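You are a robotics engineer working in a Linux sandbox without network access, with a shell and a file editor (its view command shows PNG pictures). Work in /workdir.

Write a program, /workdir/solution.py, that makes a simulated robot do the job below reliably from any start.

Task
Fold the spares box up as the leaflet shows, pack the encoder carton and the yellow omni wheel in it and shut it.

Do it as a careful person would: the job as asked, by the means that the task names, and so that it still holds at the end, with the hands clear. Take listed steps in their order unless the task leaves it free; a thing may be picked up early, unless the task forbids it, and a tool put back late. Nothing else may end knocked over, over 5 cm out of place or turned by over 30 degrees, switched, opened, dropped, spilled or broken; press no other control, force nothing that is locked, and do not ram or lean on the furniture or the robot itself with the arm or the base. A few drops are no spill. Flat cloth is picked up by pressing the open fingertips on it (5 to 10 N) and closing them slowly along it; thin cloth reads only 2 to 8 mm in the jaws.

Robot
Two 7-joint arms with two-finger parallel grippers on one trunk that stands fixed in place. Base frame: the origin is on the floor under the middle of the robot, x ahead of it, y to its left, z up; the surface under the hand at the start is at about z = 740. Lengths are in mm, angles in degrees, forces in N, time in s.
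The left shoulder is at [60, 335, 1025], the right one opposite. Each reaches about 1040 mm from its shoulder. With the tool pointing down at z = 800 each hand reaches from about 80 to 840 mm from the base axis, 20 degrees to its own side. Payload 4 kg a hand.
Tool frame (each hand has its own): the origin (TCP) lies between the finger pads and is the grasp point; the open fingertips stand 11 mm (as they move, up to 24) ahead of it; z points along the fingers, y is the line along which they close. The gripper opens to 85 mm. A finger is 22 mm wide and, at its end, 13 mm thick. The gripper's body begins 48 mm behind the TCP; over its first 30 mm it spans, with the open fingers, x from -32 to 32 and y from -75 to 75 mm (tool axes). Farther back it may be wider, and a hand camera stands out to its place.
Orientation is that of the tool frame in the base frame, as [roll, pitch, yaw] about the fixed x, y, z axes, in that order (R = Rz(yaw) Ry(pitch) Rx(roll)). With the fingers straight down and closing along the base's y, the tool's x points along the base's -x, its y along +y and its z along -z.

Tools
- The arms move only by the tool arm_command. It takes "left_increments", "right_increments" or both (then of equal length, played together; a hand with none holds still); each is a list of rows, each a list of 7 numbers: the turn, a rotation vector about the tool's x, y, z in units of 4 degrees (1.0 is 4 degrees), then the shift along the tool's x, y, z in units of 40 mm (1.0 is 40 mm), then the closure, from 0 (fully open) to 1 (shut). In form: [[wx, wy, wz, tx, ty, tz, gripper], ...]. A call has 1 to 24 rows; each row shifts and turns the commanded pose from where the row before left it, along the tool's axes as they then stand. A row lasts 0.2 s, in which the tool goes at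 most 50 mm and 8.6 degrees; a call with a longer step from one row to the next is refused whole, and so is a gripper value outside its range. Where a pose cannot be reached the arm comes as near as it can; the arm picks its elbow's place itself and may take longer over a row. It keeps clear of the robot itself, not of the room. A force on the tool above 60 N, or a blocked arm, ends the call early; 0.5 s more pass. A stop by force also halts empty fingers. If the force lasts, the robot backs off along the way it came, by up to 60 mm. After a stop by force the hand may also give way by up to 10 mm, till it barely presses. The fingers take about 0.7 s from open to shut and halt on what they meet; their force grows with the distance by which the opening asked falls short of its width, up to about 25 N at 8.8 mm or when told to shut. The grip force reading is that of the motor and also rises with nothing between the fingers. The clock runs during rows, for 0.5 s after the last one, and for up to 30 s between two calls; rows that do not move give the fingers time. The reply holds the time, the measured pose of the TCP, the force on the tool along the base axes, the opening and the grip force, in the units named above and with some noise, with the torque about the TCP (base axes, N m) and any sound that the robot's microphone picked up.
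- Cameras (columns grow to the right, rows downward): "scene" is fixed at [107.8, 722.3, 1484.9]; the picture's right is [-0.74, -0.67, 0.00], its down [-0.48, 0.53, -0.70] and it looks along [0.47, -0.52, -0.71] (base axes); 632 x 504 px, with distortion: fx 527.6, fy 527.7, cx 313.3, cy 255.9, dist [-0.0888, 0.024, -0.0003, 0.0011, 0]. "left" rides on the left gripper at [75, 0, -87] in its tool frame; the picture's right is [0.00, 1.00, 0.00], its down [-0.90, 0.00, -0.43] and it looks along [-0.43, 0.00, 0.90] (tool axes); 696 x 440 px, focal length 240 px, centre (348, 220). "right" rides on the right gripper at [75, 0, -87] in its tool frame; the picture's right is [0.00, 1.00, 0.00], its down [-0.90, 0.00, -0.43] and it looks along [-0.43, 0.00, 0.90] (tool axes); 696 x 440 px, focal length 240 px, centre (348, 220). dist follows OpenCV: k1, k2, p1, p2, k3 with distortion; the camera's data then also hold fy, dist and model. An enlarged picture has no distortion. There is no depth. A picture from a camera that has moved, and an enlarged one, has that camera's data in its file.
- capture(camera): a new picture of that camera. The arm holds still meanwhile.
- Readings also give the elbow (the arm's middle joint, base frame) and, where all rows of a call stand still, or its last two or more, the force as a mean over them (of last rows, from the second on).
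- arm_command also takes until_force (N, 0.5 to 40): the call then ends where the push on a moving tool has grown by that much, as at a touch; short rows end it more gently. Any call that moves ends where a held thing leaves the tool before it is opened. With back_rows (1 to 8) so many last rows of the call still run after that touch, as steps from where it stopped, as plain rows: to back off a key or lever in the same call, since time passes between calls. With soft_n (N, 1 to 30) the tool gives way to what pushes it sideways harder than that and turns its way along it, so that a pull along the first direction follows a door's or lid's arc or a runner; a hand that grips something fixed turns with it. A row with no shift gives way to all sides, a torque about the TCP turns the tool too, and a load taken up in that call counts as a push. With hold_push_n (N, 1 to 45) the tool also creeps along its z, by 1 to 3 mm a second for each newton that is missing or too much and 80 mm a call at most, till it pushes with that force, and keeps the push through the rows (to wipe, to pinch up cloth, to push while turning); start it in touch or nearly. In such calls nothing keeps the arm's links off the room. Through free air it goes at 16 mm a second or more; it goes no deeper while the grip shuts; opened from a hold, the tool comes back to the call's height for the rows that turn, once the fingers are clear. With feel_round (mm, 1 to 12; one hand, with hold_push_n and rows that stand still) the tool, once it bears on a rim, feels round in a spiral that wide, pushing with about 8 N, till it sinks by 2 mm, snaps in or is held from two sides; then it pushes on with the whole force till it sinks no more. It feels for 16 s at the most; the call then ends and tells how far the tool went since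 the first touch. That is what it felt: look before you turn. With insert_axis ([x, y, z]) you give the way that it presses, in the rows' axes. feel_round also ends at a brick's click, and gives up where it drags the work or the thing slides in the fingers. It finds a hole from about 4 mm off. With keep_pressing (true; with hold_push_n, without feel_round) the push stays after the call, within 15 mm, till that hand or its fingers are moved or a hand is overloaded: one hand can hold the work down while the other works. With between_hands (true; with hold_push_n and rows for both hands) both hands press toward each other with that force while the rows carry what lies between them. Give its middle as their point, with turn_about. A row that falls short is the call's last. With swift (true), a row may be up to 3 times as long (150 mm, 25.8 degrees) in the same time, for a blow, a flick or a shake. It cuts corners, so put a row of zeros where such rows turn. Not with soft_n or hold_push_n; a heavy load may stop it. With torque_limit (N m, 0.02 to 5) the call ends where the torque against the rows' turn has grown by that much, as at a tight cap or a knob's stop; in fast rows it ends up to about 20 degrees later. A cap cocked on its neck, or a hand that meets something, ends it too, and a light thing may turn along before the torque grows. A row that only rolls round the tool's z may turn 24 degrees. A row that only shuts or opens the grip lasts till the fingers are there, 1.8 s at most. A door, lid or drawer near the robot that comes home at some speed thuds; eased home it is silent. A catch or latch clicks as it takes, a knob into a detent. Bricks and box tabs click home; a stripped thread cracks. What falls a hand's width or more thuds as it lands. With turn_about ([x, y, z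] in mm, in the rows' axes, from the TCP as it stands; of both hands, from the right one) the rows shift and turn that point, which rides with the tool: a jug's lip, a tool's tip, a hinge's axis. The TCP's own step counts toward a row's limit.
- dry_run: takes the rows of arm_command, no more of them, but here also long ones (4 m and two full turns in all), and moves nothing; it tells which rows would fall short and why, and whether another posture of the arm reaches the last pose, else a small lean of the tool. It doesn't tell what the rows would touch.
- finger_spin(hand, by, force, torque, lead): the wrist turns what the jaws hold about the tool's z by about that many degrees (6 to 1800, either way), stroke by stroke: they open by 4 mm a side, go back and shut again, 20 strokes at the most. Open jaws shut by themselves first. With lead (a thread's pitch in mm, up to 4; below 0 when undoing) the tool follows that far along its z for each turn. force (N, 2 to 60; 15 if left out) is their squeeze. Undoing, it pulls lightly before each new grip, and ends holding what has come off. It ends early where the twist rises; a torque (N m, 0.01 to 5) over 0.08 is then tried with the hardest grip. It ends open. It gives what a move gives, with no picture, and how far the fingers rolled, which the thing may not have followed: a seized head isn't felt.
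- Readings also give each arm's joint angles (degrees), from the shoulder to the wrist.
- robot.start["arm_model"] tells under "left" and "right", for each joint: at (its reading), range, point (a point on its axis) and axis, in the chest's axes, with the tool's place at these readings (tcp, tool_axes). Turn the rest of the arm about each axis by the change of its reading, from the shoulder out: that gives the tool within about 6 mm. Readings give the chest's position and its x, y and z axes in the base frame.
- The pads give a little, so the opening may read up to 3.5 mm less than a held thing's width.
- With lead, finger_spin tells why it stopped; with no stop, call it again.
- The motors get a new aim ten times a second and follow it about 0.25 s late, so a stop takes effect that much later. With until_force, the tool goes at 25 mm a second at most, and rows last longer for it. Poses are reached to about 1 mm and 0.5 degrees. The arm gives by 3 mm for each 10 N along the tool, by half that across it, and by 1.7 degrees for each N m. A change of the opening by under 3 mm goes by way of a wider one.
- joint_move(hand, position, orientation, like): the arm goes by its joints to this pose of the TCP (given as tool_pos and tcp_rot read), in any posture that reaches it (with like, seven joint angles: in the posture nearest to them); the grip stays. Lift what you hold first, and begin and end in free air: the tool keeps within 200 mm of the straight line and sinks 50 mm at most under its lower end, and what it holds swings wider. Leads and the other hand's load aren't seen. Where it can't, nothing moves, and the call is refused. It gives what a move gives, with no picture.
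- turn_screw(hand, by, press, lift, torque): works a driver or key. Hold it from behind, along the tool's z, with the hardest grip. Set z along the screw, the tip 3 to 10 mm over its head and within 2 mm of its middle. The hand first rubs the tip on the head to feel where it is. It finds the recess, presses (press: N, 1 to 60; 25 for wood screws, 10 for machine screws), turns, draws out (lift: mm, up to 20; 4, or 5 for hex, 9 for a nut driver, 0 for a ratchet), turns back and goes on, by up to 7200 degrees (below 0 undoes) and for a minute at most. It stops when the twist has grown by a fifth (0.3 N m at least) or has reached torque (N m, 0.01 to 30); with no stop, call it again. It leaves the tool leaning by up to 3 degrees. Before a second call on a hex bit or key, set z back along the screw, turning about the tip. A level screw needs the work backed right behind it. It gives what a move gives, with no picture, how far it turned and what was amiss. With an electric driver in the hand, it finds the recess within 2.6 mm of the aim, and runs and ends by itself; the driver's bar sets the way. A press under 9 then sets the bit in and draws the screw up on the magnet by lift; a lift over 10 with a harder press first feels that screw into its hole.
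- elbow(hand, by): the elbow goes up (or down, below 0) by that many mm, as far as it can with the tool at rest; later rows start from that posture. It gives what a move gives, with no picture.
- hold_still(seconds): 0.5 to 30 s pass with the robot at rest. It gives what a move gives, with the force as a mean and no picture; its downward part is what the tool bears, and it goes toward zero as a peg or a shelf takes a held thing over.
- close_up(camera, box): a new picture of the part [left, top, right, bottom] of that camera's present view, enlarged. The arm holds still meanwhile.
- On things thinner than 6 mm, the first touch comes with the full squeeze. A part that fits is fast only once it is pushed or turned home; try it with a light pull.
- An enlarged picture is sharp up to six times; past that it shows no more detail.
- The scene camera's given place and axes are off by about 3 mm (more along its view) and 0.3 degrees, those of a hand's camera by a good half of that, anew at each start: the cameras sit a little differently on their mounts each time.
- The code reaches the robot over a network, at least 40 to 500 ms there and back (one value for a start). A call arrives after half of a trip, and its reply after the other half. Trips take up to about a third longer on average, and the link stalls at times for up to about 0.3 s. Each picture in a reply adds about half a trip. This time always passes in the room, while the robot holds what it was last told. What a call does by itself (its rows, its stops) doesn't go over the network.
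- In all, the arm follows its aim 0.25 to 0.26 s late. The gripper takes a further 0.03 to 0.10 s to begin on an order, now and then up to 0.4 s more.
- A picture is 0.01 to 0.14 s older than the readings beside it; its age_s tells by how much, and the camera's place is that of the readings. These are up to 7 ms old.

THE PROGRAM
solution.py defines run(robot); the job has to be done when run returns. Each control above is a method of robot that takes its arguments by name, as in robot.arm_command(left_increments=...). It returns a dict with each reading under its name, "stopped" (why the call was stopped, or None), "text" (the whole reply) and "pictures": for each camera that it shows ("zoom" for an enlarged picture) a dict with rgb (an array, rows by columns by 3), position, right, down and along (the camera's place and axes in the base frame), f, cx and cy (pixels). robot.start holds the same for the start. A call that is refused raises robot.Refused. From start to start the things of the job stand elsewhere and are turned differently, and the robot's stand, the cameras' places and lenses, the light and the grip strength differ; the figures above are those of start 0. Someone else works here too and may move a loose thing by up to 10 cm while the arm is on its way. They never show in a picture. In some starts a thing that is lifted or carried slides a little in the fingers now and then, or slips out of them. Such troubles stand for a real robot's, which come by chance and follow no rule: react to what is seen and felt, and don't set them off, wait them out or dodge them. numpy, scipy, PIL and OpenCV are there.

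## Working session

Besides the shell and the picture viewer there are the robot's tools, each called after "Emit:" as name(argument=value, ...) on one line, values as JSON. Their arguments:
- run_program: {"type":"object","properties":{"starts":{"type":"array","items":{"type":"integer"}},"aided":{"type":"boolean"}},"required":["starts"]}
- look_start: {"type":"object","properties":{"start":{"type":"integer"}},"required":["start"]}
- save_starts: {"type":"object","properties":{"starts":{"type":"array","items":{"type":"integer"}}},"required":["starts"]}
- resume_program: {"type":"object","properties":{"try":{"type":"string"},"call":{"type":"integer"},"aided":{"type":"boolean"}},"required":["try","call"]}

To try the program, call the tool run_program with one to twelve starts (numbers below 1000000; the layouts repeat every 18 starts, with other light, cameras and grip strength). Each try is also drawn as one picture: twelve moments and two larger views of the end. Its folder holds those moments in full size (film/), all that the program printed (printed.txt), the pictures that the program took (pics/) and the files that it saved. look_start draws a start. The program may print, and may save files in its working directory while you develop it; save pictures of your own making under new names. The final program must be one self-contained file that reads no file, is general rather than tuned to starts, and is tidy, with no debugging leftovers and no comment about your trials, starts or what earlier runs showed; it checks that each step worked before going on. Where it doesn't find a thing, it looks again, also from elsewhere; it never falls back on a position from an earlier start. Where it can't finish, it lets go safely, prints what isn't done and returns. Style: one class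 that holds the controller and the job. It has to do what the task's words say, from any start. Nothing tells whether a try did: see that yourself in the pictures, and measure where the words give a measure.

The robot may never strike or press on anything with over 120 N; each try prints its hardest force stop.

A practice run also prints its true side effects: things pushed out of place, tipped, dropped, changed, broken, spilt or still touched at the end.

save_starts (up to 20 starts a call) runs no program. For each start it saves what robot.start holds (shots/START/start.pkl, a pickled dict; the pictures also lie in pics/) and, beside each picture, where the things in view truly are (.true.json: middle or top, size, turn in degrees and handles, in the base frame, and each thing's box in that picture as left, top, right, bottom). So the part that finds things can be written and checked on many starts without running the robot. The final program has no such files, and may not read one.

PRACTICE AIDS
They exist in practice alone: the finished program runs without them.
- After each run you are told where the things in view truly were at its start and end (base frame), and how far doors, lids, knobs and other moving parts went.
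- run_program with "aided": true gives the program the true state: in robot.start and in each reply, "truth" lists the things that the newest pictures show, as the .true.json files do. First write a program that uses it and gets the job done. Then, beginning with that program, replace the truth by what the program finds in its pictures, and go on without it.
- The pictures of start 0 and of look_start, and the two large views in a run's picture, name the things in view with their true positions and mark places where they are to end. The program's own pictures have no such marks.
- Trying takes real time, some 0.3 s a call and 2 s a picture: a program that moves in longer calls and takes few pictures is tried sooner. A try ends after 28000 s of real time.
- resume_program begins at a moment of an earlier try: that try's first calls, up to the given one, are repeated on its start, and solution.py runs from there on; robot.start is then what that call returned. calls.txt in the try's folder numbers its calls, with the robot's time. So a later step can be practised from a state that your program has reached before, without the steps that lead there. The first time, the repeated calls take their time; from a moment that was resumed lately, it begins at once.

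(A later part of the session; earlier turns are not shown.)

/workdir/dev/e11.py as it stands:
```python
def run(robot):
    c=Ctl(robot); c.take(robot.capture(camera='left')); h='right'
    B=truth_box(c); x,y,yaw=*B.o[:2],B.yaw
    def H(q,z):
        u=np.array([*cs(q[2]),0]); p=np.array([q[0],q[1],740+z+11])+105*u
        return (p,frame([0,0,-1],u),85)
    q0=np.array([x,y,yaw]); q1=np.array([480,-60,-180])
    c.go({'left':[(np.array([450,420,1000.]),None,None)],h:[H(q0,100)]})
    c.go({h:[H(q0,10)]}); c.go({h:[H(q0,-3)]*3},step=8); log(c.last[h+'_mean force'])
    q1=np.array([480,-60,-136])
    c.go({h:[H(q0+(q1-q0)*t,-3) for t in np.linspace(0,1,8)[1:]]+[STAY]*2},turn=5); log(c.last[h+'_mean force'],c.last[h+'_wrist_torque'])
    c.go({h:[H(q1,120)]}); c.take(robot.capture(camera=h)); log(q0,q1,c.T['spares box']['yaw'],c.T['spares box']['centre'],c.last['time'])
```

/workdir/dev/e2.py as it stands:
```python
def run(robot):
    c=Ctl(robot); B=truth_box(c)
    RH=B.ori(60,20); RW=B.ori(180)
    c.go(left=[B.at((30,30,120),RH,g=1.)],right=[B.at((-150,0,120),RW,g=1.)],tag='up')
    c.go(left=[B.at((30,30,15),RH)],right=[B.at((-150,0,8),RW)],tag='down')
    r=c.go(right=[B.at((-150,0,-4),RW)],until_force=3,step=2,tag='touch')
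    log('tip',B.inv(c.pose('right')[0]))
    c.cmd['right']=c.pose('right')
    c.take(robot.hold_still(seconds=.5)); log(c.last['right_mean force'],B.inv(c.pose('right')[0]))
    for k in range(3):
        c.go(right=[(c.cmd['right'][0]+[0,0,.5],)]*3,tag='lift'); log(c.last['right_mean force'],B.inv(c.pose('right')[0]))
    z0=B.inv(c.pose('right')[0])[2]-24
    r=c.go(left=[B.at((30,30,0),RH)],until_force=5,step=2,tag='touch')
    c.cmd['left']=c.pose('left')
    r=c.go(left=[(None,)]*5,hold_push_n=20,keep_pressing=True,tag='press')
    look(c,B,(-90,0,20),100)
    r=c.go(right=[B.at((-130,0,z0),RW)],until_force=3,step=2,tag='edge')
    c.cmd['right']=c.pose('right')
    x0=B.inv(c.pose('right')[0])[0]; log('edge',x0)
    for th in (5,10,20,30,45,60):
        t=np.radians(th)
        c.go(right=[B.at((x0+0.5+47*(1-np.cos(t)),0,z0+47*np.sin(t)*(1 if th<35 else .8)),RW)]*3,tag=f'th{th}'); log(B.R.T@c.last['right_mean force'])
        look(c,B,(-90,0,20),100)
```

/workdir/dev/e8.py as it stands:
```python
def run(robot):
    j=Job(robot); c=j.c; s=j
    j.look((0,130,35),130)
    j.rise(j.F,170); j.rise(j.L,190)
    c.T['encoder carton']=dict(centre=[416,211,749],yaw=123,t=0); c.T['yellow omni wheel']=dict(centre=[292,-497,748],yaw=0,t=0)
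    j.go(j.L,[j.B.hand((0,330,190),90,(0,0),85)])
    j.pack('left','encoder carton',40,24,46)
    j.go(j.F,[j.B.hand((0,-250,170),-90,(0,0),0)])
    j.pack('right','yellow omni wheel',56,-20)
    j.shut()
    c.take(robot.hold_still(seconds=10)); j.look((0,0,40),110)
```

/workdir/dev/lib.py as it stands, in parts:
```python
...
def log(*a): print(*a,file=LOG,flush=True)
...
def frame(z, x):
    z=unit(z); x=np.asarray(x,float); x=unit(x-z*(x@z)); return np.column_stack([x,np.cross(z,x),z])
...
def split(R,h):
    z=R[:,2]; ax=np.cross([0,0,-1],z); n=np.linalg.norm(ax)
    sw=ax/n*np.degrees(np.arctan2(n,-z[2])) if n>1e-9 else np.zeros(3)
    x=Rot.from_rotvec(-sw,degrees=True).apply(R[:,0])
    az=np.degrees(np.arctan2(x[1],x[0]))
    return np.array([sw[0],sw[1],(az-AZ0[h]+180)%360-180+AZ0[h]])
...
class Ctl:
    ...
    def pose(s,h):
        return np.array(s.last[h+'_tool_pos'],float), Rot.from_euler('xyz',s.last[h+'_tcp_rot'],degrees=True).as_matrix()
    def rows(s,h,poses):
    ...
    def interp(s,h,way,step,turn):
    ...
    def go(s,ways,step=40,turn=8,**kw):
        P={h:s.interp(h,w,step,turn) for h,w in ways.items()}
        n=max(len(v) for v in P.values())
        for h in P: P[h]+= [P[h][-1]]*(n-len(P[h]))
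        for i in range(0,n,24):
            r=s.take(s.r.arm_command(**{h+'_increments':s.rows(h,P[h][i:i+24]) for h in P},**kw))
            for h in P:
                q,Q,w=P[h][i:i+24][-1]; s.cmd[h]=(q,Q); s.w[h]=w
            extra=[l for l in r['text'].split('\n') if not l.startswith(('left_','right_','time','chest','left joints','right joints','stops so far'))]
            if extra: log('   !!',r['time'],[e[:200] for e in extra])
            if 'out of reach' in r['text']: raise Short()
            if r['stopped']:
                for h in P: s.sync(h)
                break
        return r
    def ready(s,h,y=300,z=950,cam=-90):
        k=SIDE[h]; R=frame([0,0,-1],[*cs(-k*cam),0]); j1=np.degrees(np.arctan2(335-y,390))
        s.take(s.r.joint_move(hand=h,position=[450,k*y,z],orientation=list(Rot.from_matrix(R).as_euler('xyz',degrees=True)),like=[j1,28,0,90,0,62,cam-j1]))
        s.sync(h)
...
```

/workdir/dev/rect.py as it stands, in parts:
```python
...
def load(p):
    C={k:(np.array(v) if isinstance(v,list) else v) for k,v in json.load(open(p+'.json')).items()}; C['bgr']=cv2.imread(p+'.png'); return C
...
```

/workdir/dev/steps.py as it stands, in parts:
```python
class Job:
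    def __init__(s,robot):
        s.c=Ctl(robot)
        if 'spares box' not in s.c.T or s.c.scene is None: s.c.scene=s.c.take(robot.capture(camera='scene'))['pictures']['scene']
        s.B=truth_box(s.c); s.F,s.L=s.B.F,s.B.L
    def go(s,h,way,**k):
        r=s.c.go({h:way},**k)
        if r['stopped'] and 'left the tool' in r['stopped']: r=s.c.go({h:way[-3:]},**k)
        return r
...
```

```bash
cd /workdir; cat > dev/main.py <<'E'
"""Folds the spares box, packs the encoder carton and the omni wheel in it and shuts it.

Lengths are in mm, angles in degrees, forces in N. The box frame has its origin on the table under
the middle of the floor panel; v points to the lid, u across it and away from the robot, z up.
"""
import re
from itertools import product

import cv2
import numpy as np
from scipy import ndimage
from scipy.spatial.transform import Rotation

SIDE = {'left': 1, 'right': -1}
STAY = (None, None, None)
OPEN = 85.0
CARD = 3.0
CAMERA_OUT = 75.0
POSE = ['x', 'y', 'heading']
CELL = 5.0
MAP_X, MAP_Y = np.arange(50, 1050, CELL), np.arange(-850, 850, CELL)
CELLS = np.stack(np.meshgrid(MAP_X, MAP_Y, indexing='ij'), axis=-1)

# length, width, and the two heights between which a thing has its full outline
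CARTON, WHEEL = 'encoder carton', 'omni wheel'
GOODS = {CARTON: (66, 40, 1, 18), WHEEL: (56, 56, 8, 14)}


def cs(angle):
    return np.array([np.cos(np.radians(angle)), np.sin(np.radians(angle))])


def wrap(angle, period=360):
    return (angle + period / 2) % period - period / 2


def mirrored(half):
    return half + [(-u, v) for u, v in half[::-1]]


def blank_panels():
    """The flat blank as name: (parent, point on the hinge, azimuth from the hinge outward, outline)."""
    panels = {
        'floor': (None, (0, 0), 0, mirrored([(81.5, -56.5), (81.5, 56.5)])),
        'front': ('floor', (0, -56.5), -90, mirrored([(82.5, -103.5), (82.5, -56.5)])),
        'top': ('front', (0, -103.5), -90, mirrored([(79, -110.4), (82.5, -103.5)])),
        'inner': ('top', (0, -110.4), -90, mirrored([(76, -157.8), (79, -110.4)])),
        'back': ('floor', (0, 56.5), 90, mirrored([(81.5, 56.5), (81.5, 103.5)])),
        'lid': ('back', (0, 103.5), 90, mirrored([(77.5, 103.5), (77.5, 206.5)])),
        'flap': ('lid', (0, 206.5), 90, mirrored([(72, 206.5), (60, 245)])),
    }
    for su in (1, -1):
        side = [(81.5, -53.3), (128.5, -53.3), (128.5, 53.3), (81.5, 53.3)]
        wing = [(77, 110), (83, 111), (93, 117), (101, 125), (116, 152), (116, 184), (77, 198.5)]
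        panels['side', su] = ('floor', (su * 81.5, 0), 90 - 90 * su, np.array(side) * (su, 1))
        panels['wing', su] = ('lid', (su * 77, 0), 90 - 90 * su, np.array(wing) * (su, 1))
        for sv, end in ((-1, 113.5), (1, 107)):
            ear = [(84.5, 53.3), (126.5, 53.3), (126.5, end - 20), (116.5, end), (84.5, end)]
            panels['ear', su, sv] = (('side', su), (0, sv * 53.3), 90 * sv, np.array(ear) * (su, sv))
    return panels


def cut_edges(name):
    """The edges of a panel that are no hinge, as (corner, next corner, outward normal)."""
    outline = np.array(PANELS[name][3], float)
    hinges = [(at, cs(az)) for key, (parent, at, az, _) in PANELS.items() if parent and name in (key, parent)]
    edges = []
    for i, a in enumerate(outline):
        j = (i + 1) % len(outline)
        middle, along = (a + outline[j]) / 2, outline[j] - a
        normal = np.array([along[1], -along[0]]) / np.hypot(*along)
        if all(abs((middle - at) @ out) > 1 for at, out in hinges):
            edges.append((i, j, normal * np.sign(normal @ (middle - outline.mean(0)))))
    return edges


def rim(corners, count):
    """Points spread along a closed outline."""
    ring = np.array(corners + corners[:1], float)
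    run = np.r_[0, np.cumsum(np.hypot(*np.diff(ring, axis=0).T))]
    return np.column_stack([np.interp(np.linspace(0, run[-1], count), run, axis) for axis in ring.T])


PANELS = blank_panels()
CUT_EDGES = {name: cut_edges(name) for name in PANELS}
BLANK_RIM = rim(mirrored([(76, -159), (80, -114), (118, -114), (128, -90), (128, 88), (116, 108), (116, 184),
                          (76, 202), (60, 245)]), 80)
WORK_RIM = rim(mirrored([(45, -190), (85, -168), (150, -112), (150, 190), (70, 255), (30, 278)]), 80)


def fingers_down(azimuth):
    """Tool axes with the fingers straight down and the camera at that azimuth."""
    x, z = np.array([*cs(azimuth), 0]), np.array([0, 0, -1.0])
    return np.column_stack([x, np.cross(z, x), z])


def leaning(lean, azimuth):
    """Tool axes with the hand's body leaning toward `lean` by as many degrees as that vector is long."""
    return Rotation.from_rotvec([-lean[1], lean[0], 0], degrees=True).as_matrix() @ fingers_down(azimuth)


def lean_and_azimuth(axes, hand):
    """The inverse of leaning(); the azimuth is counted inside the range of that hand's wrist."""
    body = -axes[:, 2]
    lean = body[:2] / max(np.hypot(*body[:2]), 1e-9) * np.degrees(np.arccos(np.clip(body[2], -1, 1)))
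    x = Rotation.from_rotvec([lean[1], -lean[0], 0], degrees=True).apply(axes[:, 0])
    middle = -37 * SIDE[hand]
    return np.array([*lean, middle + wrap(np.degrees(np.arctan2(x[1], x[0])) - middle)])


def tip_ahead(width):
    """How far the fingertips stand ahead of the TCP at an opening."""
    return np.sqrt(57.15 ** 2 - (width / 2 - 5.2) ** 2) - 32.2


def placed(points, poses):
    """Points of the flat blank on the table, for poses [..., (x, y, heading)]."""
    poses = np.asarray(poses, float)[..., None, :]
    c, s = cs(poses[..., 2])
    u, v = np.asarray(points, float).T
    return np.stack([poses[..., 0] + u * s + v * c, poses[..., 1] - u * c + v * s], axis=-1)


def lookup(field, points):
    """The values of a table map at points [..., (x, y)]."""
    index = np.rint((np.asarray(points) - CELLS[0, 0]) / CELL).astype(int)
    return field[index[..., 0].clip(0, len(MAP_X) - 1), index[..., 1].clip(0, len(MAP_Y) - 1)]


def footprint(points):
    """The map cells inside the convex hull of some points."""
    mask = np.zeros(CELLS.shape[:2], np.uint8)
    index = np.rint((np.reshape(points, (-1, 2)) - CELLS[0, 0]) / CELL).astype(np.int32)
    return cv2.fillConvexPoly(mask, cv2.convexHull(index[:, ::-1].copy()), 1) > 0


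def clearance(taken):
    """Each map cell's distance from the taken cells; below zero inside them."""
    return CELL * (ndimage.distance_transform_edt(~taken) - ndimage.distance_transform_edt(taken))


class Trouble(Exception):
    """A step did not go as planned."""


class BoxPacker:
    def __init__(self, robot):
        self.robot = robot
        self.readings = dict(robot.start)
        self.aim = {}
        for hand in SIDE:
            self.take_aim(hand, OPEN)
        self.table = 740.0
        self.table_colour = {}
        self.goods = {}
        self.carrying = False
        self.flip = 1
        self.front_hand = self.lid_hand = None
        self.bent = []
        self.state = dict.fromkeys(POSE + list(PANELS) + list(product(SIDE, range(6))), 0.0)

    # ------------------------------------------------------------------ arms

    def call(self, tool, **arguments):
        reply = getattr(self.robot, tool)(**arguments)
        self.readings.update(reply)
        return reply

    def measured(self, hand):
        axes = Rotation.from_euler('xyz', self.readings[hand + '_tcp_rot'], degrees=True).as_matrix()
        return np.array(self.readings[hand + '_tool_pos'], float), axes

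    def take_aim(self, hand, width=None):
        self.aim[hand] = (*self.measured(hand), self.aim[hand][2] if width is None else width)

    def spread(self, hand, way, step):
        """Fills a way of (position, axes, opening) with poses one row apart; None keeps what was."""
        position, axes, width = self.aim[hand]
        turn = lean_and_azimuth(axes, hand)
        path = []
        for goal, goal_axes, goal_width in way:
            goal = position if goal is None else goal
            goal_turn = turn if goal_axes is None else lean_and_azimuth(goal_axes, hand)
            width = width if goal_width is None else goal_width
            rows = max(1, np.linalg.norm(goal - position) / step, np.linalg.norm(goal_turn - turn) / 7.6)
            for t in np.linspace(0, 1, int(np.ceil(rows - 1e-6)) + 1)[1:]:
                between = turn + t * (goal_turn - turn)
                path.append((position + t * (goal - position), leaning(between[:2], between[2]), width))
            position, turn = goal, goal_turn
        return path

    def rows(self, hand, path):
        position, axes, _ = self.aim[hand]
        rows = []
        for goal, goal_axes, width in path:
            turn = Rotation.from_matrix(axes.T @ goal_axes).as_rotvec(degrees=True)
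            rows.append([float(x) for x in (*turn / 4, *axes.T @ (goal - position) / 40,
                                            np.clip(1 - width / OPEN, 0, 1))])
            position, axes = goal, goal_axes
        return rows

    def move_both(self, ways, step=40, **options):
        """Takes each hand along its way, at most `step` mm a row, and returns the last reply."""
        paths = {hand: self.spread(hand, way, step) for hand, way in ways.items()}
        count = max(map(len, paths.values()))
        paths = {hand: path + path[-1:] * (count - len(path)) for hand, path in paths.items()}
        for first in range(0, count, 24):
            parts = {hand: path[first:first + 24] for hand, path in paths.items()}
            rows = {hand + '_increments': self.rows(hand, part) for hand, part in parts.items()}
            reply = self.call('arm_command', **rows, **options)
            self.aim.update({hand: part[-1] for hand, part in parts.items()})
            why = reply['stopped'] or ('out of reach' if 'out of reach' in reply['text'] else None)
            if why is None:
                continue
            for hand in paths:
                self.take_aim(hand)
            if 'left the tool' in why and not self.carrying:
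                # lifting half-open fingers off the card can read as a lost grip
                row = re.search(r'in row (\d+)', reply['text'])
                done = first + (int(row.group(1)) if row else 1)
                return self.move_both({hand: path[done:] or path[-1:] for hand, path in paths.items()},
                                      step, **options)
            if 'until_force' in options and reply['stopped'] and 'left the tool' not in why:
                break
            raise Trouble(why)
        return reply

    def move(self, hand, way, step=40, **options):
        return self.move_both({hand: way}, step, **options)

    def upright(self, x, y, z, azimuth, width=OPEN):
        """The pose with the fingers straight down and their tips z over the table at (x, y)."""
        return np.array([x, y, self.table + z + tip_ahead(width)]), fingers_down(azimuth), width

    def raised(self, hand, z):
        """The hand's pose, lifted so that its TCP is at least z over the table."""
        position, axes, width = self.aim[hand]
        return np.array([*position[:2], max(position[2], self.table + z)]), axes, width

    def rise(self, hand, z=110):
        if self.aim[hand][0][2] < self.table + z - 2:
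            self.move(hand, [self.raised(hand, z)])
            self.take_aim(hand)

    def stand_aside(self, hand):
        self.rise(hand, 190)
        self.move(hand, [self.upright(420, SIDE[hand] * 470, 230, SIDE[hand] * 90)])

    def press(self, hand, pose_at, z, push):
        """Sets the fingers down on a face z over the table and presses with about that force."""
        self.move(hand, [pose_at(z + 87), pose_at(z + 7)])
        depth = push / 2.4
        for _ in range(4):
            self.move(hand, [pose_at(z - depth), STAY, STAY], 8)
            missing = push - self.readings[hand + '_mean force'][2]
            if missing < 0.15 * push:
                return
            depth += missing / 2.2
        raise Trouble('the fingers found nothing to press on')

    # ------------------------------------------------------------- box frame

    def box_frame(self, state=None):
        state = state or self.state
        c, s = cs(state['heading'])
        axes = np.array([[self.flip * s, c, 0], [-self.flip * c, s, 0], [0, 0, 1]])
        return np.array([state['x'], state['y'], self.table]), axes

    def box_pose(self):
        return np.array([self.state[key] for key in POSE])

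    def in_box(self, xy):
        origin, axes = self.box_frame()
        return axes[:2, :2].T @ (xy - origin[:2])

    def pose(self, tip, camera, lean=(0, 0), width=0, pad=None, x=0):
        """The hand's pose with a point of its fingertips at `tip`, all in the box frame.

        camera: the azimuth at which the hand camera stands out; lean: where the hand's body leans;
        pad: the azimuth of the finger whose inner edge is meant (else the middle between the fingers);
        x: the point's place across the finger, toward the camera.
        """
        origin, axes = self.box_frame()
        flat = axes[:2, :2]
        outward = flat @ cs(camera)
        tool = leaning(flat @ lean, np.degrees(np.arctan2(outward[1], outward[0])))
        y = 0 if pad is None else np.sign(tool[:2, 1] @ flat @ cs(pad)) * width / 2
        return origin + axes @ tip - tool @ (x, y, tip_ahead(width)), tool, width

    def pad_tip(self, hand, pad):
        """Where the inner edge of the fingertip at azimuth `pad` is, in the box frame."""
        origin, axes = self.box_frame()
        position, tool = self.measured(hand)
        width = self.readings[hand + '_width']
        y = np.sign(tool[:2, 1] @ axes[:2, :2] @ cs(pad)) * width / 2
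        return axes.T @ (position + tool @ (0, y, tip_ahead(width)) - origin)

    def force(self, hand):
        return self.box_frame()[1].T @ self.readings[hand + '_mean force']

    # ---------------------------------------------------------------- seeing

    def shoot(self, hand):
        """A picture of the hand's camera, with its colours as log ratios to the table's."""
        view = dict(self.call('capture', camera=hand)['pictures'][hand], hand=hand)
        level = np.log(cv2.GaussianBlur(view['rgb'].astype(np.float32), (0, 0), 0.7) + 2)
        colour = np.dstack([level[..., 0] - level[..., 2], level[..., 0] - level[..., 1], level[..., 0]])
        if hand not in self.table_colour:
            middle = (abs(CELLS[..., 0] - 460) < 150) & (abs(CELLS[..., 1]) < 550)
            seen = self.on_table(view, colour, np.nan)[middle]
            seen = seen[seen[:, 2] > np.nanpercentile(seen[:, 2], 90) - 0.4]
            self.table_colour[hand] = np.median(seen[seen[:, 0] < np.percentile(seen[:, 0], 10) + 0.15], axis=0)
        view['colour'] = colour - self.table_colour[hand]
        warm, red, light = view['colour'].transpose(2, 0, 1)
        view['brown'] = np.clip((warm - 0.1) / 0.3, 0, 1)
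        view[CARTON] = (red < -0.22) & (light > -2.2)
        view[WHEEL] = (warm > 0.78) & (red < 0.3 * warm) & (light > -1.0)
        foreign = (light < -1.25 + 0.5 * (view['brown'] < 0.5) * (light < -0.95)) | view[CARTON] | (warm > 0.85)
        view['usable'] = (~ndimage.binary_dilation(foreign, iterations=2)).astype(np.float32)
        return view

    def camera(self, view, state=None):
        """The camera's place and axes, corrected for how it sits on its mount."""
        error = np.array([(state or self.state)[view['hand'], k] for k in range(6)])
        axes = np.column_stack([view['right'], view['down'], view['along']])
        return view['position'] + axes @ error[:3], axes @ Rotation.from_rotvec(error[3:], degrees=True).as_matrix()

    def project(self, view, points):
        position, axes = self.camera(view)
        local = (points - position) @ axes
        return local[..., :2] / np.maximum(local[..., 2:], 1) * view['f'] + (view['cx'] - 0.5, view['cy'] - 0.5)

    def back_project(self, view, pixels, z):
        position, axes = self.camera(view)
        rays = np.c_[(pixels + 0.5 - (view['cx'], view['cy'])) / view['f'], np.ones(len(pixels))] @ axes.T
        return position[:2] + rays[:, :2] * (self.table + z - position[2]) / np.minimum(rays[:, 2:], -1e-3)

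    def on_table(self, view, image, outside=0):
        """An image of that view, laid onto the table map."""
        pixels = self.project(view, np.dstack([CELLS, np.full(CELLS.shape[:2], self.table)])).astype(np.float32)
        return cv2.remap(image.astype(np.float32), pixels, None, cv2.INTER_NEAREST, borderValue=[outside] * 3)

    def faces(self, state, eye, axes):
        """The box's faces that look toward a camera, as (corners, normal, is brown) in its axes."""
        origin, box = self.box_frame(state)
        frames = {None: (axes.T @ box, axes.T @ (origin + (0, 0, CARD / 2) - eye))}
        for name, (parent, hinge, azimuth, outline) in PANELS.items():
            out, hinge = np.array([*cs(azimuth), 0]), np.array([*hinge, 0])
            fold = cv2.Rodrigues(np.array([out[1], -out[0], 0]) * np.radians(state[name]))[0]
            turn, shift = frames[parent]
            turn, shift = frames[name] = turn @ fold, shift + turn @ (hinge - fold @ hinge)
            middle, normal = outline @ turn[:, :2].T + shift, turn[:, 2]
            inside = normal @ middle[0] < 0
            near = normal * CARD / 2 * (1 if inside else -1)
            yield middle + near, normal, inside
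            for i, j, outward in CUT_EDGES[name]:
                outward = turn[:, :2] @ outward
                if outward @ middle[i] < 0:
                    yield middle[[i, j, j, i]] + np.outer([1, 1, -1, -1], near), outward, True

    def render(self, view, state, window, scale):
        """Where the view would show the card's brown, in a window (left, top, right, bottom)."""
        size = np.rint(np.subtract(window[2:], window[:2]) * scale).astype(int)
        brown, nearness = np.zeros((2, size[1], size[0]), np.float32)
        f, centre = view['f'] * scale, (np.array([view['cx'], view['cy']]) - window[:2]) * scale - 0.5
        xs, ys = (((np.arange(n) - c) / f).astype(np.float32) for n, c in zip(size, centre))
        for corners, normal, is_brown in self.faces(state, *self.camera(view, state)):
            depth = corners[:, 2]
            if depth.min() < 10:
                continue
            pixels = corners[:, :2] / depth[:, None] * f + centre
            low = np.clip(pixels.min(0), 0, size).astype(int)
            high = np.clip(pixels.max(0) + 2, 0, size).astype(int)
            if (high <= low).any():
                continue
            cut = np.s_[low[1]:high[1], low[0]:high[0]]
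            mask = np.zeros(brown[cut].shape, np.uint8)
            cv2.fillConvexPoly(mask, np.rint((pixels - low) * 16).astype(np.int32), 1, cv2.LINE_8, 4)
            a, b, c = (normal / (normal @ corners[0] or 1e-6)).tolist()
            near = np.clip(a * xs[cut[1]] + (b * ys[cut[0], None] + c), 1 / depth.max(), 1 / depth.min())
            front = (mask > 0) & (near > nearness[cut])
            np.copyto(nearness[cut], near, 'unsafe', front)
            brown[cut][front] = is_brown
        return brown

    def comparer(self, view, coarse):
        """A function that gives the differences between a state's look and the view, `coarse` px apart."""
        height, width = view['brown'].shape
        origin, axes = self.box_frame()
        reach = 150 + 12 * coarse
        corners = np.array(list(product((-reach, reach), (-reach - 20, reach + 110), (0, 60)))) @ axes.T + origin
        pixels = self.project(view, corners)
        low = np.clip(pixels.min(0), 0, (width - 40, height - 40)).astype(int)
        high = np.clip(pixels.max(0), low + 40, (width, height)).astype(int)
        size = tuple(np.rint((high - low) / coarse).astype(int))

        def shrunk(image):
            return cv2.resize(image, size, interpolation=cv2.INTER_AREA)

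        cut = np.s_[low[1]:high[1], low[0]:high[0]]
        seen, usable = shrunk(view['brown'][cut]), shrunk(view['usable'][cut]) ** 2

        def differences(state):
            drawn = shrunk(self.render(view, state, (*low, *high), min(2, 3 / coarse)))
            return cv2.GaussianBlur((drawn - seen) * usable, (0, 0), 0.8).ravel()

        return differences

    def fit(self, views, doubts, levels=(6, 3, 3, 1.5, 1.5)):
        """Fits the parts of the state named in `doubts` (name: how far off it may be) to the views."""
        names, doubt = list(doubts), np.array(list(doubts.values()), float)
        before = np.array([self.state[name] for name in names])
        unit = np.array([1.6 if name in PANELS else 0.25 if name == 'heading' or name[1] in (3, 4, 5) else 0.7
                         for name in names])
        for coarse in levels:
            now = np.array([self.state[name] for name in names])
            normal, pull = np.diag(1 / doubt ** 2), (before - now) / doubt ** 2
            for view in views:
                differences = self.comparer(view, coarse)
                slopes = np.array([(differences({**self.state, name: value + step})
                                    - differences({**self.state, name: value - step})) / (2 * step)
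                                   for name, value, step in zip(names, now, unit * coarse * 0.6)])
                normal += slopes @ slopes.T * coarse ** 2
                pull -= slopes @ differences(self.state) * coarse ** 2
            change = np.linalg.solve(normal, pull)
            self.state.update(zip(names, now + np.clip(change, -4 * unit * coarse, 4 * unit * coarse)))

    def choose(self, views, options, coarse=4):
        """Takes over the option (some values of the state) that looks most like the views."""
        comparers = [self.comparer(view, coarse) for view in views]
        self.state.update(min(options, key=lambda option: sum(
            np.abs(differences({**self.state, **option})).sum() for differences in comparers)))

    def mismatch(self, view):
        """The share of the box's expected brown that the view does not show."""
        drawn = self.render(view, self.state, (0, 0, *view['brown'].shape[::-1]), 1) * view['usable']
        return (drawn * (1 - view['brown'])).sum() / (drawn.sum() + 1)

    def find_blank(self, views):
        """Finds the flat blank anywhere in the views."""
        brown = np.max([self.on_table(view, view['brown'] * view['usable']) for view in views], axis=0) > 0.5
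        labels, count = ndimage.label(ndimage.binary_opening(brown, iterations=3))
        sizes = np.bincount(labels.ravel())[1:]
        if count == 0 or sizes.max() * CELL ** 2 < 30000:
            return False
        middle = CELLS[labels == 1 + sizes.argmax()].mean(0)
        self.state.update(x=middle[0], y=middle[1])
        self.choose(views, [dict(zip(POSE, (*middle - 35 * cs(heading), heading)))
                            for heading in range(0, 360, 10)], 16)
        self.fit(views, dict(x=100, y=100, heading=30), (16, 12, 8, 6, 3, 3))
        return min(self.mismatch(view) for view in views) < 0.1

    def find_good(self, view, name, z=0):
        """(x, y, azimuth of its length, width) of a thing that the view shows z over the table, or None."""
        length, width, low, high = GOODS[name]
        mask = view[name]
        gap = int(np.clip(2000 / (view['position'][2] - self.table - z), 2, 14))
        labels, count = ndimage.label(cv2.dilate(mask.astype(np.uint8), np.ones((gap, gap), np.uint8)))
        found, most = None, 12
        for label in range(1, count + 1):
            pixels = np.argwhere(mask & (labels == label))[:, ::-1].astype(np.int32)
            if len(pixels) <= most:
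                continue
            hull = cv2.convexHull(pixels)[:, 0]
            outlines = [self.back_project(view, hull, z + height).astype(np.float32) for height in (low, high)]
            area, common = cv2.intersectConvexConvex(*outlines)
            if 0.3 < area / (length * width) < 1.7:
                (x, y), sides, angle = cv2.minAreaRect(common)
                if max(sides) < 1.4 * length and lookup(self.on_top, (x, y)) > -30:
                    found, most = np.array([x, y, angle + 90 * (sides[0] < sides[1]), min(sides)]), len(pixels)
        return found

    def bare_table(self, view):
        """The map cells that the view shows as bare table."""
        colour = cv2.GaussianBlur(view['colour'], (0, 0), 1.0)
        slope = np.hypot(*np.gradient(colour[..., 2]))
        plain = (slope < 0.016) & (np.abs(colour[..., :2]).max(2) < 0.07) & (colour[..., 2] > -0.9)
        labels = self.on_table(view, ndimage.label(ndimage.binary_opening(plain, iterations=2))[0]).astype(int)
        votes = np.bincount(labels[(abs(CELLS[..., 0] - 450) < 130) & (abs(CELLS[..., 1]) < 550)], minlength=2)
        return labels == 1 + votes[1:].argmax()

    def map_table(self, views):
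        """Maps the table top and what stands on it, apart from the blank and the two goods."""
        bare = np.any([self.bare_table(view) for view in views], axis=0)
        top = footprint(CELLS[bare])
        self.on_top = clearance(~top)
        for name in GOODS:
            finds = [(self.find_good(view, name), view['position'][:2]) for view in views]
            finds = [(np.linalg.norm(found[:2] - eye), tuple(found)) for found, eye in finds if found is not None]
            if finds:
                self.goods[name] = np.array(min(finds)[1])
                bare |= np.linalg.norm(CELLS - self.goods[name][:2], axis=-1) < 48
        bare |= clearance(footprint(placed(BLANK_RIM, self.box_pose()))) < 10
        overhang = (self.on_top < 12) & (CELLS[..., 0] < 400)
        self.room = clearance(ndimage.binary_opening(~bare & ~overhang, iterations=2))
E
cat > tmp/t1.py <<'E'
import sys,glob,json,time,pickle; sys.path.insert(0,'dev')
import numpy as np,cv2
exec(open('dev/main.py').read())
np.set_printoptions(precision=2,suppress=True,linewidth=200)
class Fake:
    def __init__(s): s.start=pickle.load(open('shots/0/start.pkl','rb')); s.q=[]
    def capture(s,camera):
        p=s.q.pop(0); C={k:(np.array(v) if isinstance(v,list) else v) for k,v in json.load(open(p[:-4]+'.json')).items()}; C['rgb']=cv2.imread(p)[...,::-1]
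        return {'pictures':{camera:C}}
def shoot(b,p): b.robot.q.append(p); return b.shoot('left' if 'left' in p else 'right')
def showmap(b):
    im=np.zeros((*b.room.shape,3),np.uint8); im[b.on_top>0]=(200,200,200); im[b.room<0]=(0,0,160)
    for p in placed(BLANK_RIM,b.box_pose()): im[tuple(np.rint((p-CELLS[0,0])/CELL).astype(int))]=(0,120,255)
    for n,g in b.goods.items(): cv2.circle(im,tuple(np.rint((g[:2]-CELLS[0,0])/CELL).astype(int)[::-1].tolist()),6,(0,160,0),1)
    return im
if __name__=='__main__':
  out=[]
  for d in sorted(glob.glob('runs/039*')):
    b=BoxPacker(Fake()); f=[p for p in sorted(glob.glob(d+'/pics/*.png')) if 'scene' not in p and '000_' not in p]
    t=time.time(); V=[shoot(b,p) for p in f[:4]]; ok=b.find_blank(V); t1=time.time(); b.map_table(V); T=json.load(open(d+'/truth.json'))
    print(d,ok,b.box_pose()-[0,0,90],T['spares box']['centre'],T['spares box']['yaw'],[round(b.mismatch(v),3) for v in V],t1-t,time.time()-t1)
    print('   ',b.goods,T['encoder carton']['centre'],T['encoder carton']['yaw'],T['yellow omni wheel']['centre'])
    out.append(cv2.resize(showmap(b)[::-1,::-1],None,fx=2,fy=2,interpolation=0))
  cv2.imwrite('tmp/m.png',np.vstack([np.hstack(out[:2]),np.hstack(out[2:])]))
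E
python3 tmp/t1.py
```

```text
Traceback (most recent call last):
  File "/workdir/tmp/t1.py", line 20, in <module>
    t=time.time(); V=[shoot(b,p) for p in f[:4]]; ok=b.find_blank(V); t1=time.time(); b.map_table(V); T=json.load(open(d+'/truth.json'))
                                                     ~~~~~~~~~~~~^^^
  File "<string>", line 450, in find_blank
  File "<string>", line 413, in fit
IndexError: string index out of range
```

View /workdir/tmp/m.png

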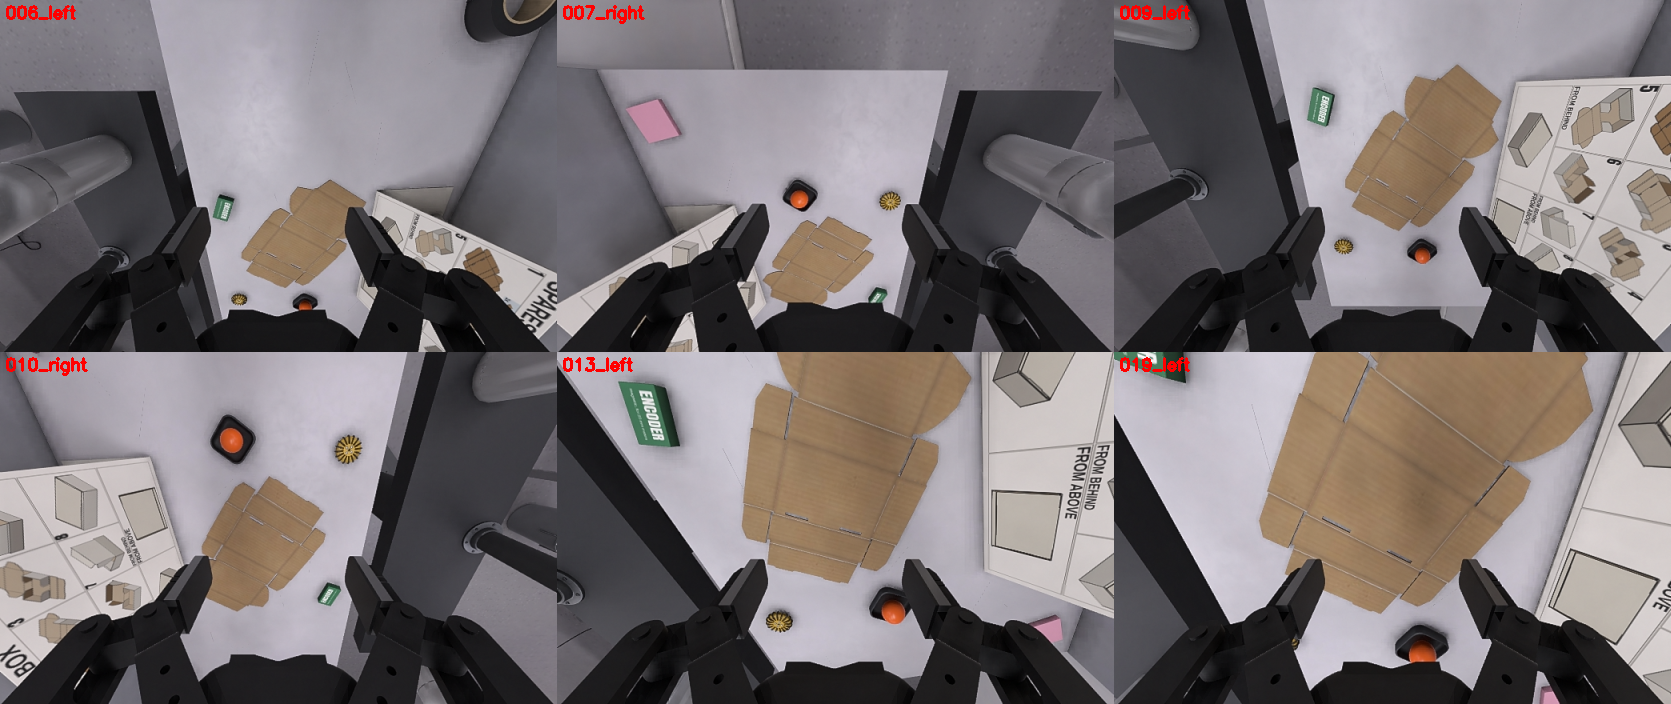

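```bash
cd /workdir; python3 - <<'E'
s=open('dev/main.py').read()
s=s.replace("""        unit = np.array([1.6 if name in PANELS else 0.25 if name == 'heading' or name[1] in (3, 4, 5) else 0.7
                         for name in names])
""","""        unit = np.array([PER_PIXEL[name] for name in names])
""")
s=s.replace("""BLANK_RIM = rim(""","""MOUNT = {(hand, k): 2.0 if k < 3 else 0.2 for hand in SIDE for k in range(6)}
# the state of box and cameras, and about how much of each part moves the picture by a pixel
PER_PIXEL = {'x': 0.7, 'y': 0.7, 'heading': 0.3, **dict.fromkeys(PANELS, 1.6),
             **{(hand, k): 0.8 if k < 3 else 0.2 for hand, k in MOUNT}}
BLANK_RIM = rim(""",1)
s=s.replace("dict.fromkeys(POSE + list(PANELS) + list(product(SIDE, range(6))), 0.0)","dict.fromkeys(PER_PIXEL, 0.0)")
open('dev/main.py','w').write(s)
E
python3 tmp/t1.py
```

```text
runs/039_start13 True [493.79  22.96 -33.5 ] [492.0, 23.0, 741.0] -33.0 [np.float32(0.038), np.float32(0.054), np.float32(0.025), np.float32(0.044)] 2.4461605548858643 0.32878971099853516
    {'encoder carton': array([303.62, 183.64,  69.4 ,  38.17]), 'omni wheel': array([ 310.01, -202.51,   85.23,   41.36])} [304.0, 183.0, 749.0] -110.0 [310.0, -202.0, 748.0]
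runs/039_start14 True [403.13 -99.9   48.74] [403.0, -97.0, 741.0] 48.0 [np.float32(0.034), np.float32(0.055), np.float32(0.025), np.float32(0.043)] 2.808424949645996 0.32961058616638184
    {'encoder carton': array([554.22, 133.85,  68.92,  37.19]), 'omni wheel': array([ 344.62, -321.33,  103.75,   44.02])} [552.0, 135.0, 749.0] 69.0 [342.0, -320.0, 748.0]
runs/039_start2 True [ 420.5  -174.88  -67.49] [420.0, -173.0, 741.0] -67.0 [np.float32(0.056), np.float32(0.036), np.float32(0.04), np.float32(0.024)] 2.463674545288086 0.35825681686401367
    {'encoder carton': array([449.32, 150.85,   5.4 ,  37.39]), 'omni wheel': array([ 581.27, -320.29,   99.85,   43.84])} [452.0, 152.0, 749.0] -175.0 [580.0, -318.0, 748.0]
runs/039_start8 True [ 519.55 -118.22  253.69] [518.0, -120.0, 741.0] -106.0 [np.float32(0.048), np.float32(0.069), np.float32(0.053), np.float32(0.03)] 3.2287380695343018 0.42452263832092285
    {'encoder carton': array([394.16, 140.61,  59.15,  38.87]), 'omni wheel': array([ 490.8 , -351.56,  161.35,   42.2 ])} [397.0, 139.0, 749.0] -121.0 [491.0, -352.0, 748.0]
```

View /workdir/tmp/m.png

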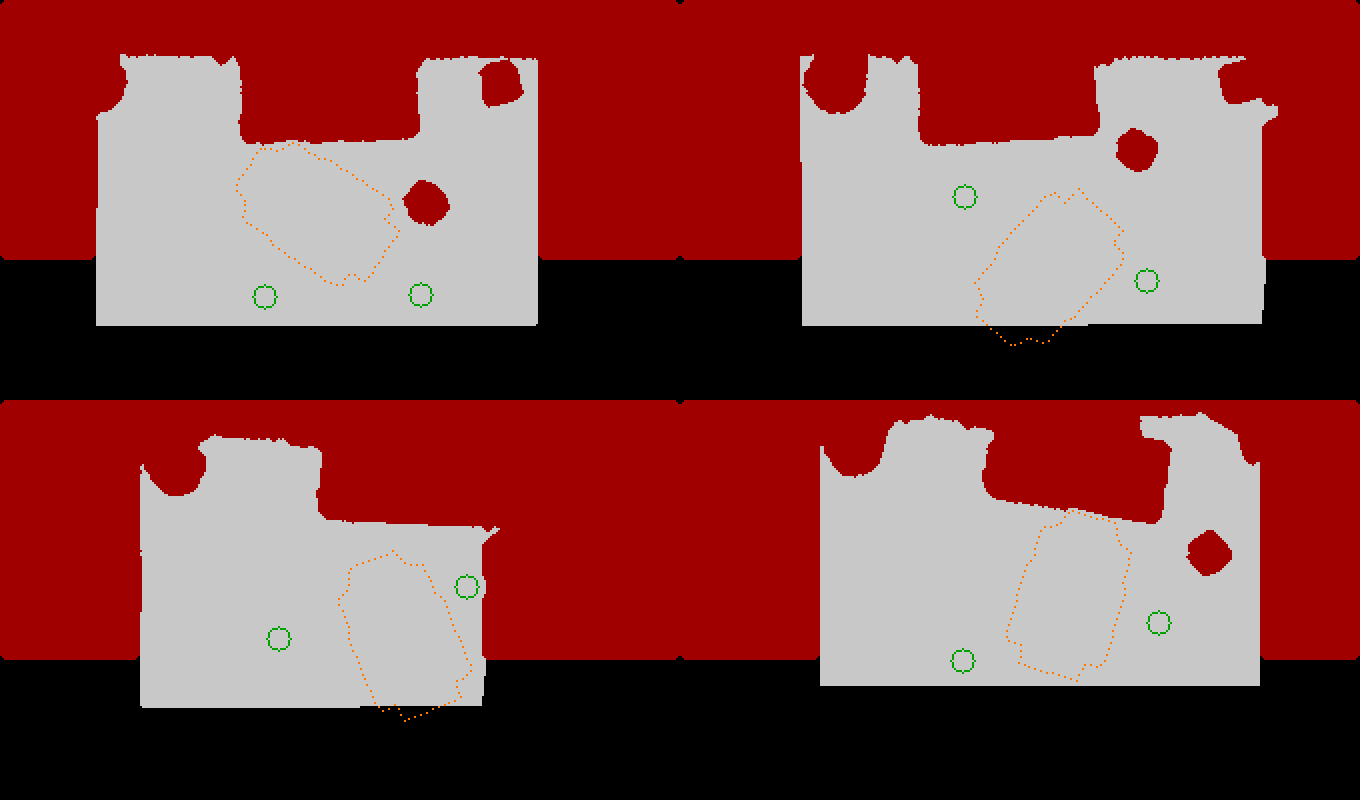

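```bash
cd /workdir; cat > tmp/t2.py <<'E'
exec(open('tmp/t1.py').read().split("if __name__")[0])
d=sys.argv[1]; b=BoxPacker(Fake()); f=[p for p in sorted(glob.glob(d+'/pics/*.png')) if 'scene' not in p and '000_' not in p]
V=[shoot(b,p) for p in f[:4]]; print(b.table_colour); out=[]
for v in V:
    colour = cv2.GaussianBlur(v['colour'], (0, 0), 1.0); slope = np.hypot(*np.gradient(colour[..., 2]))
    m=np.dstack([slope<.016,np.abs(colour[..., :2]).max(2) < 0.07,colour[...,2]>-.9]).astype('u1')*255
    out.append(cv2.resize(np.vstack([v['rgb'][...,::-1],m]),None,fx=.6,fy=.6,interpolation=cv2.INTER_AREA))
cv2.imwrite('tmp/m.png',np.hstack(out))
E
python3 tmp/t2.py runs/039_start2
```

```text
{'left': array([0.02, 0.07, 5.18], dtype=float32), 'right': array([0.15, 0.14, 5.32], dtype=float32)}
```

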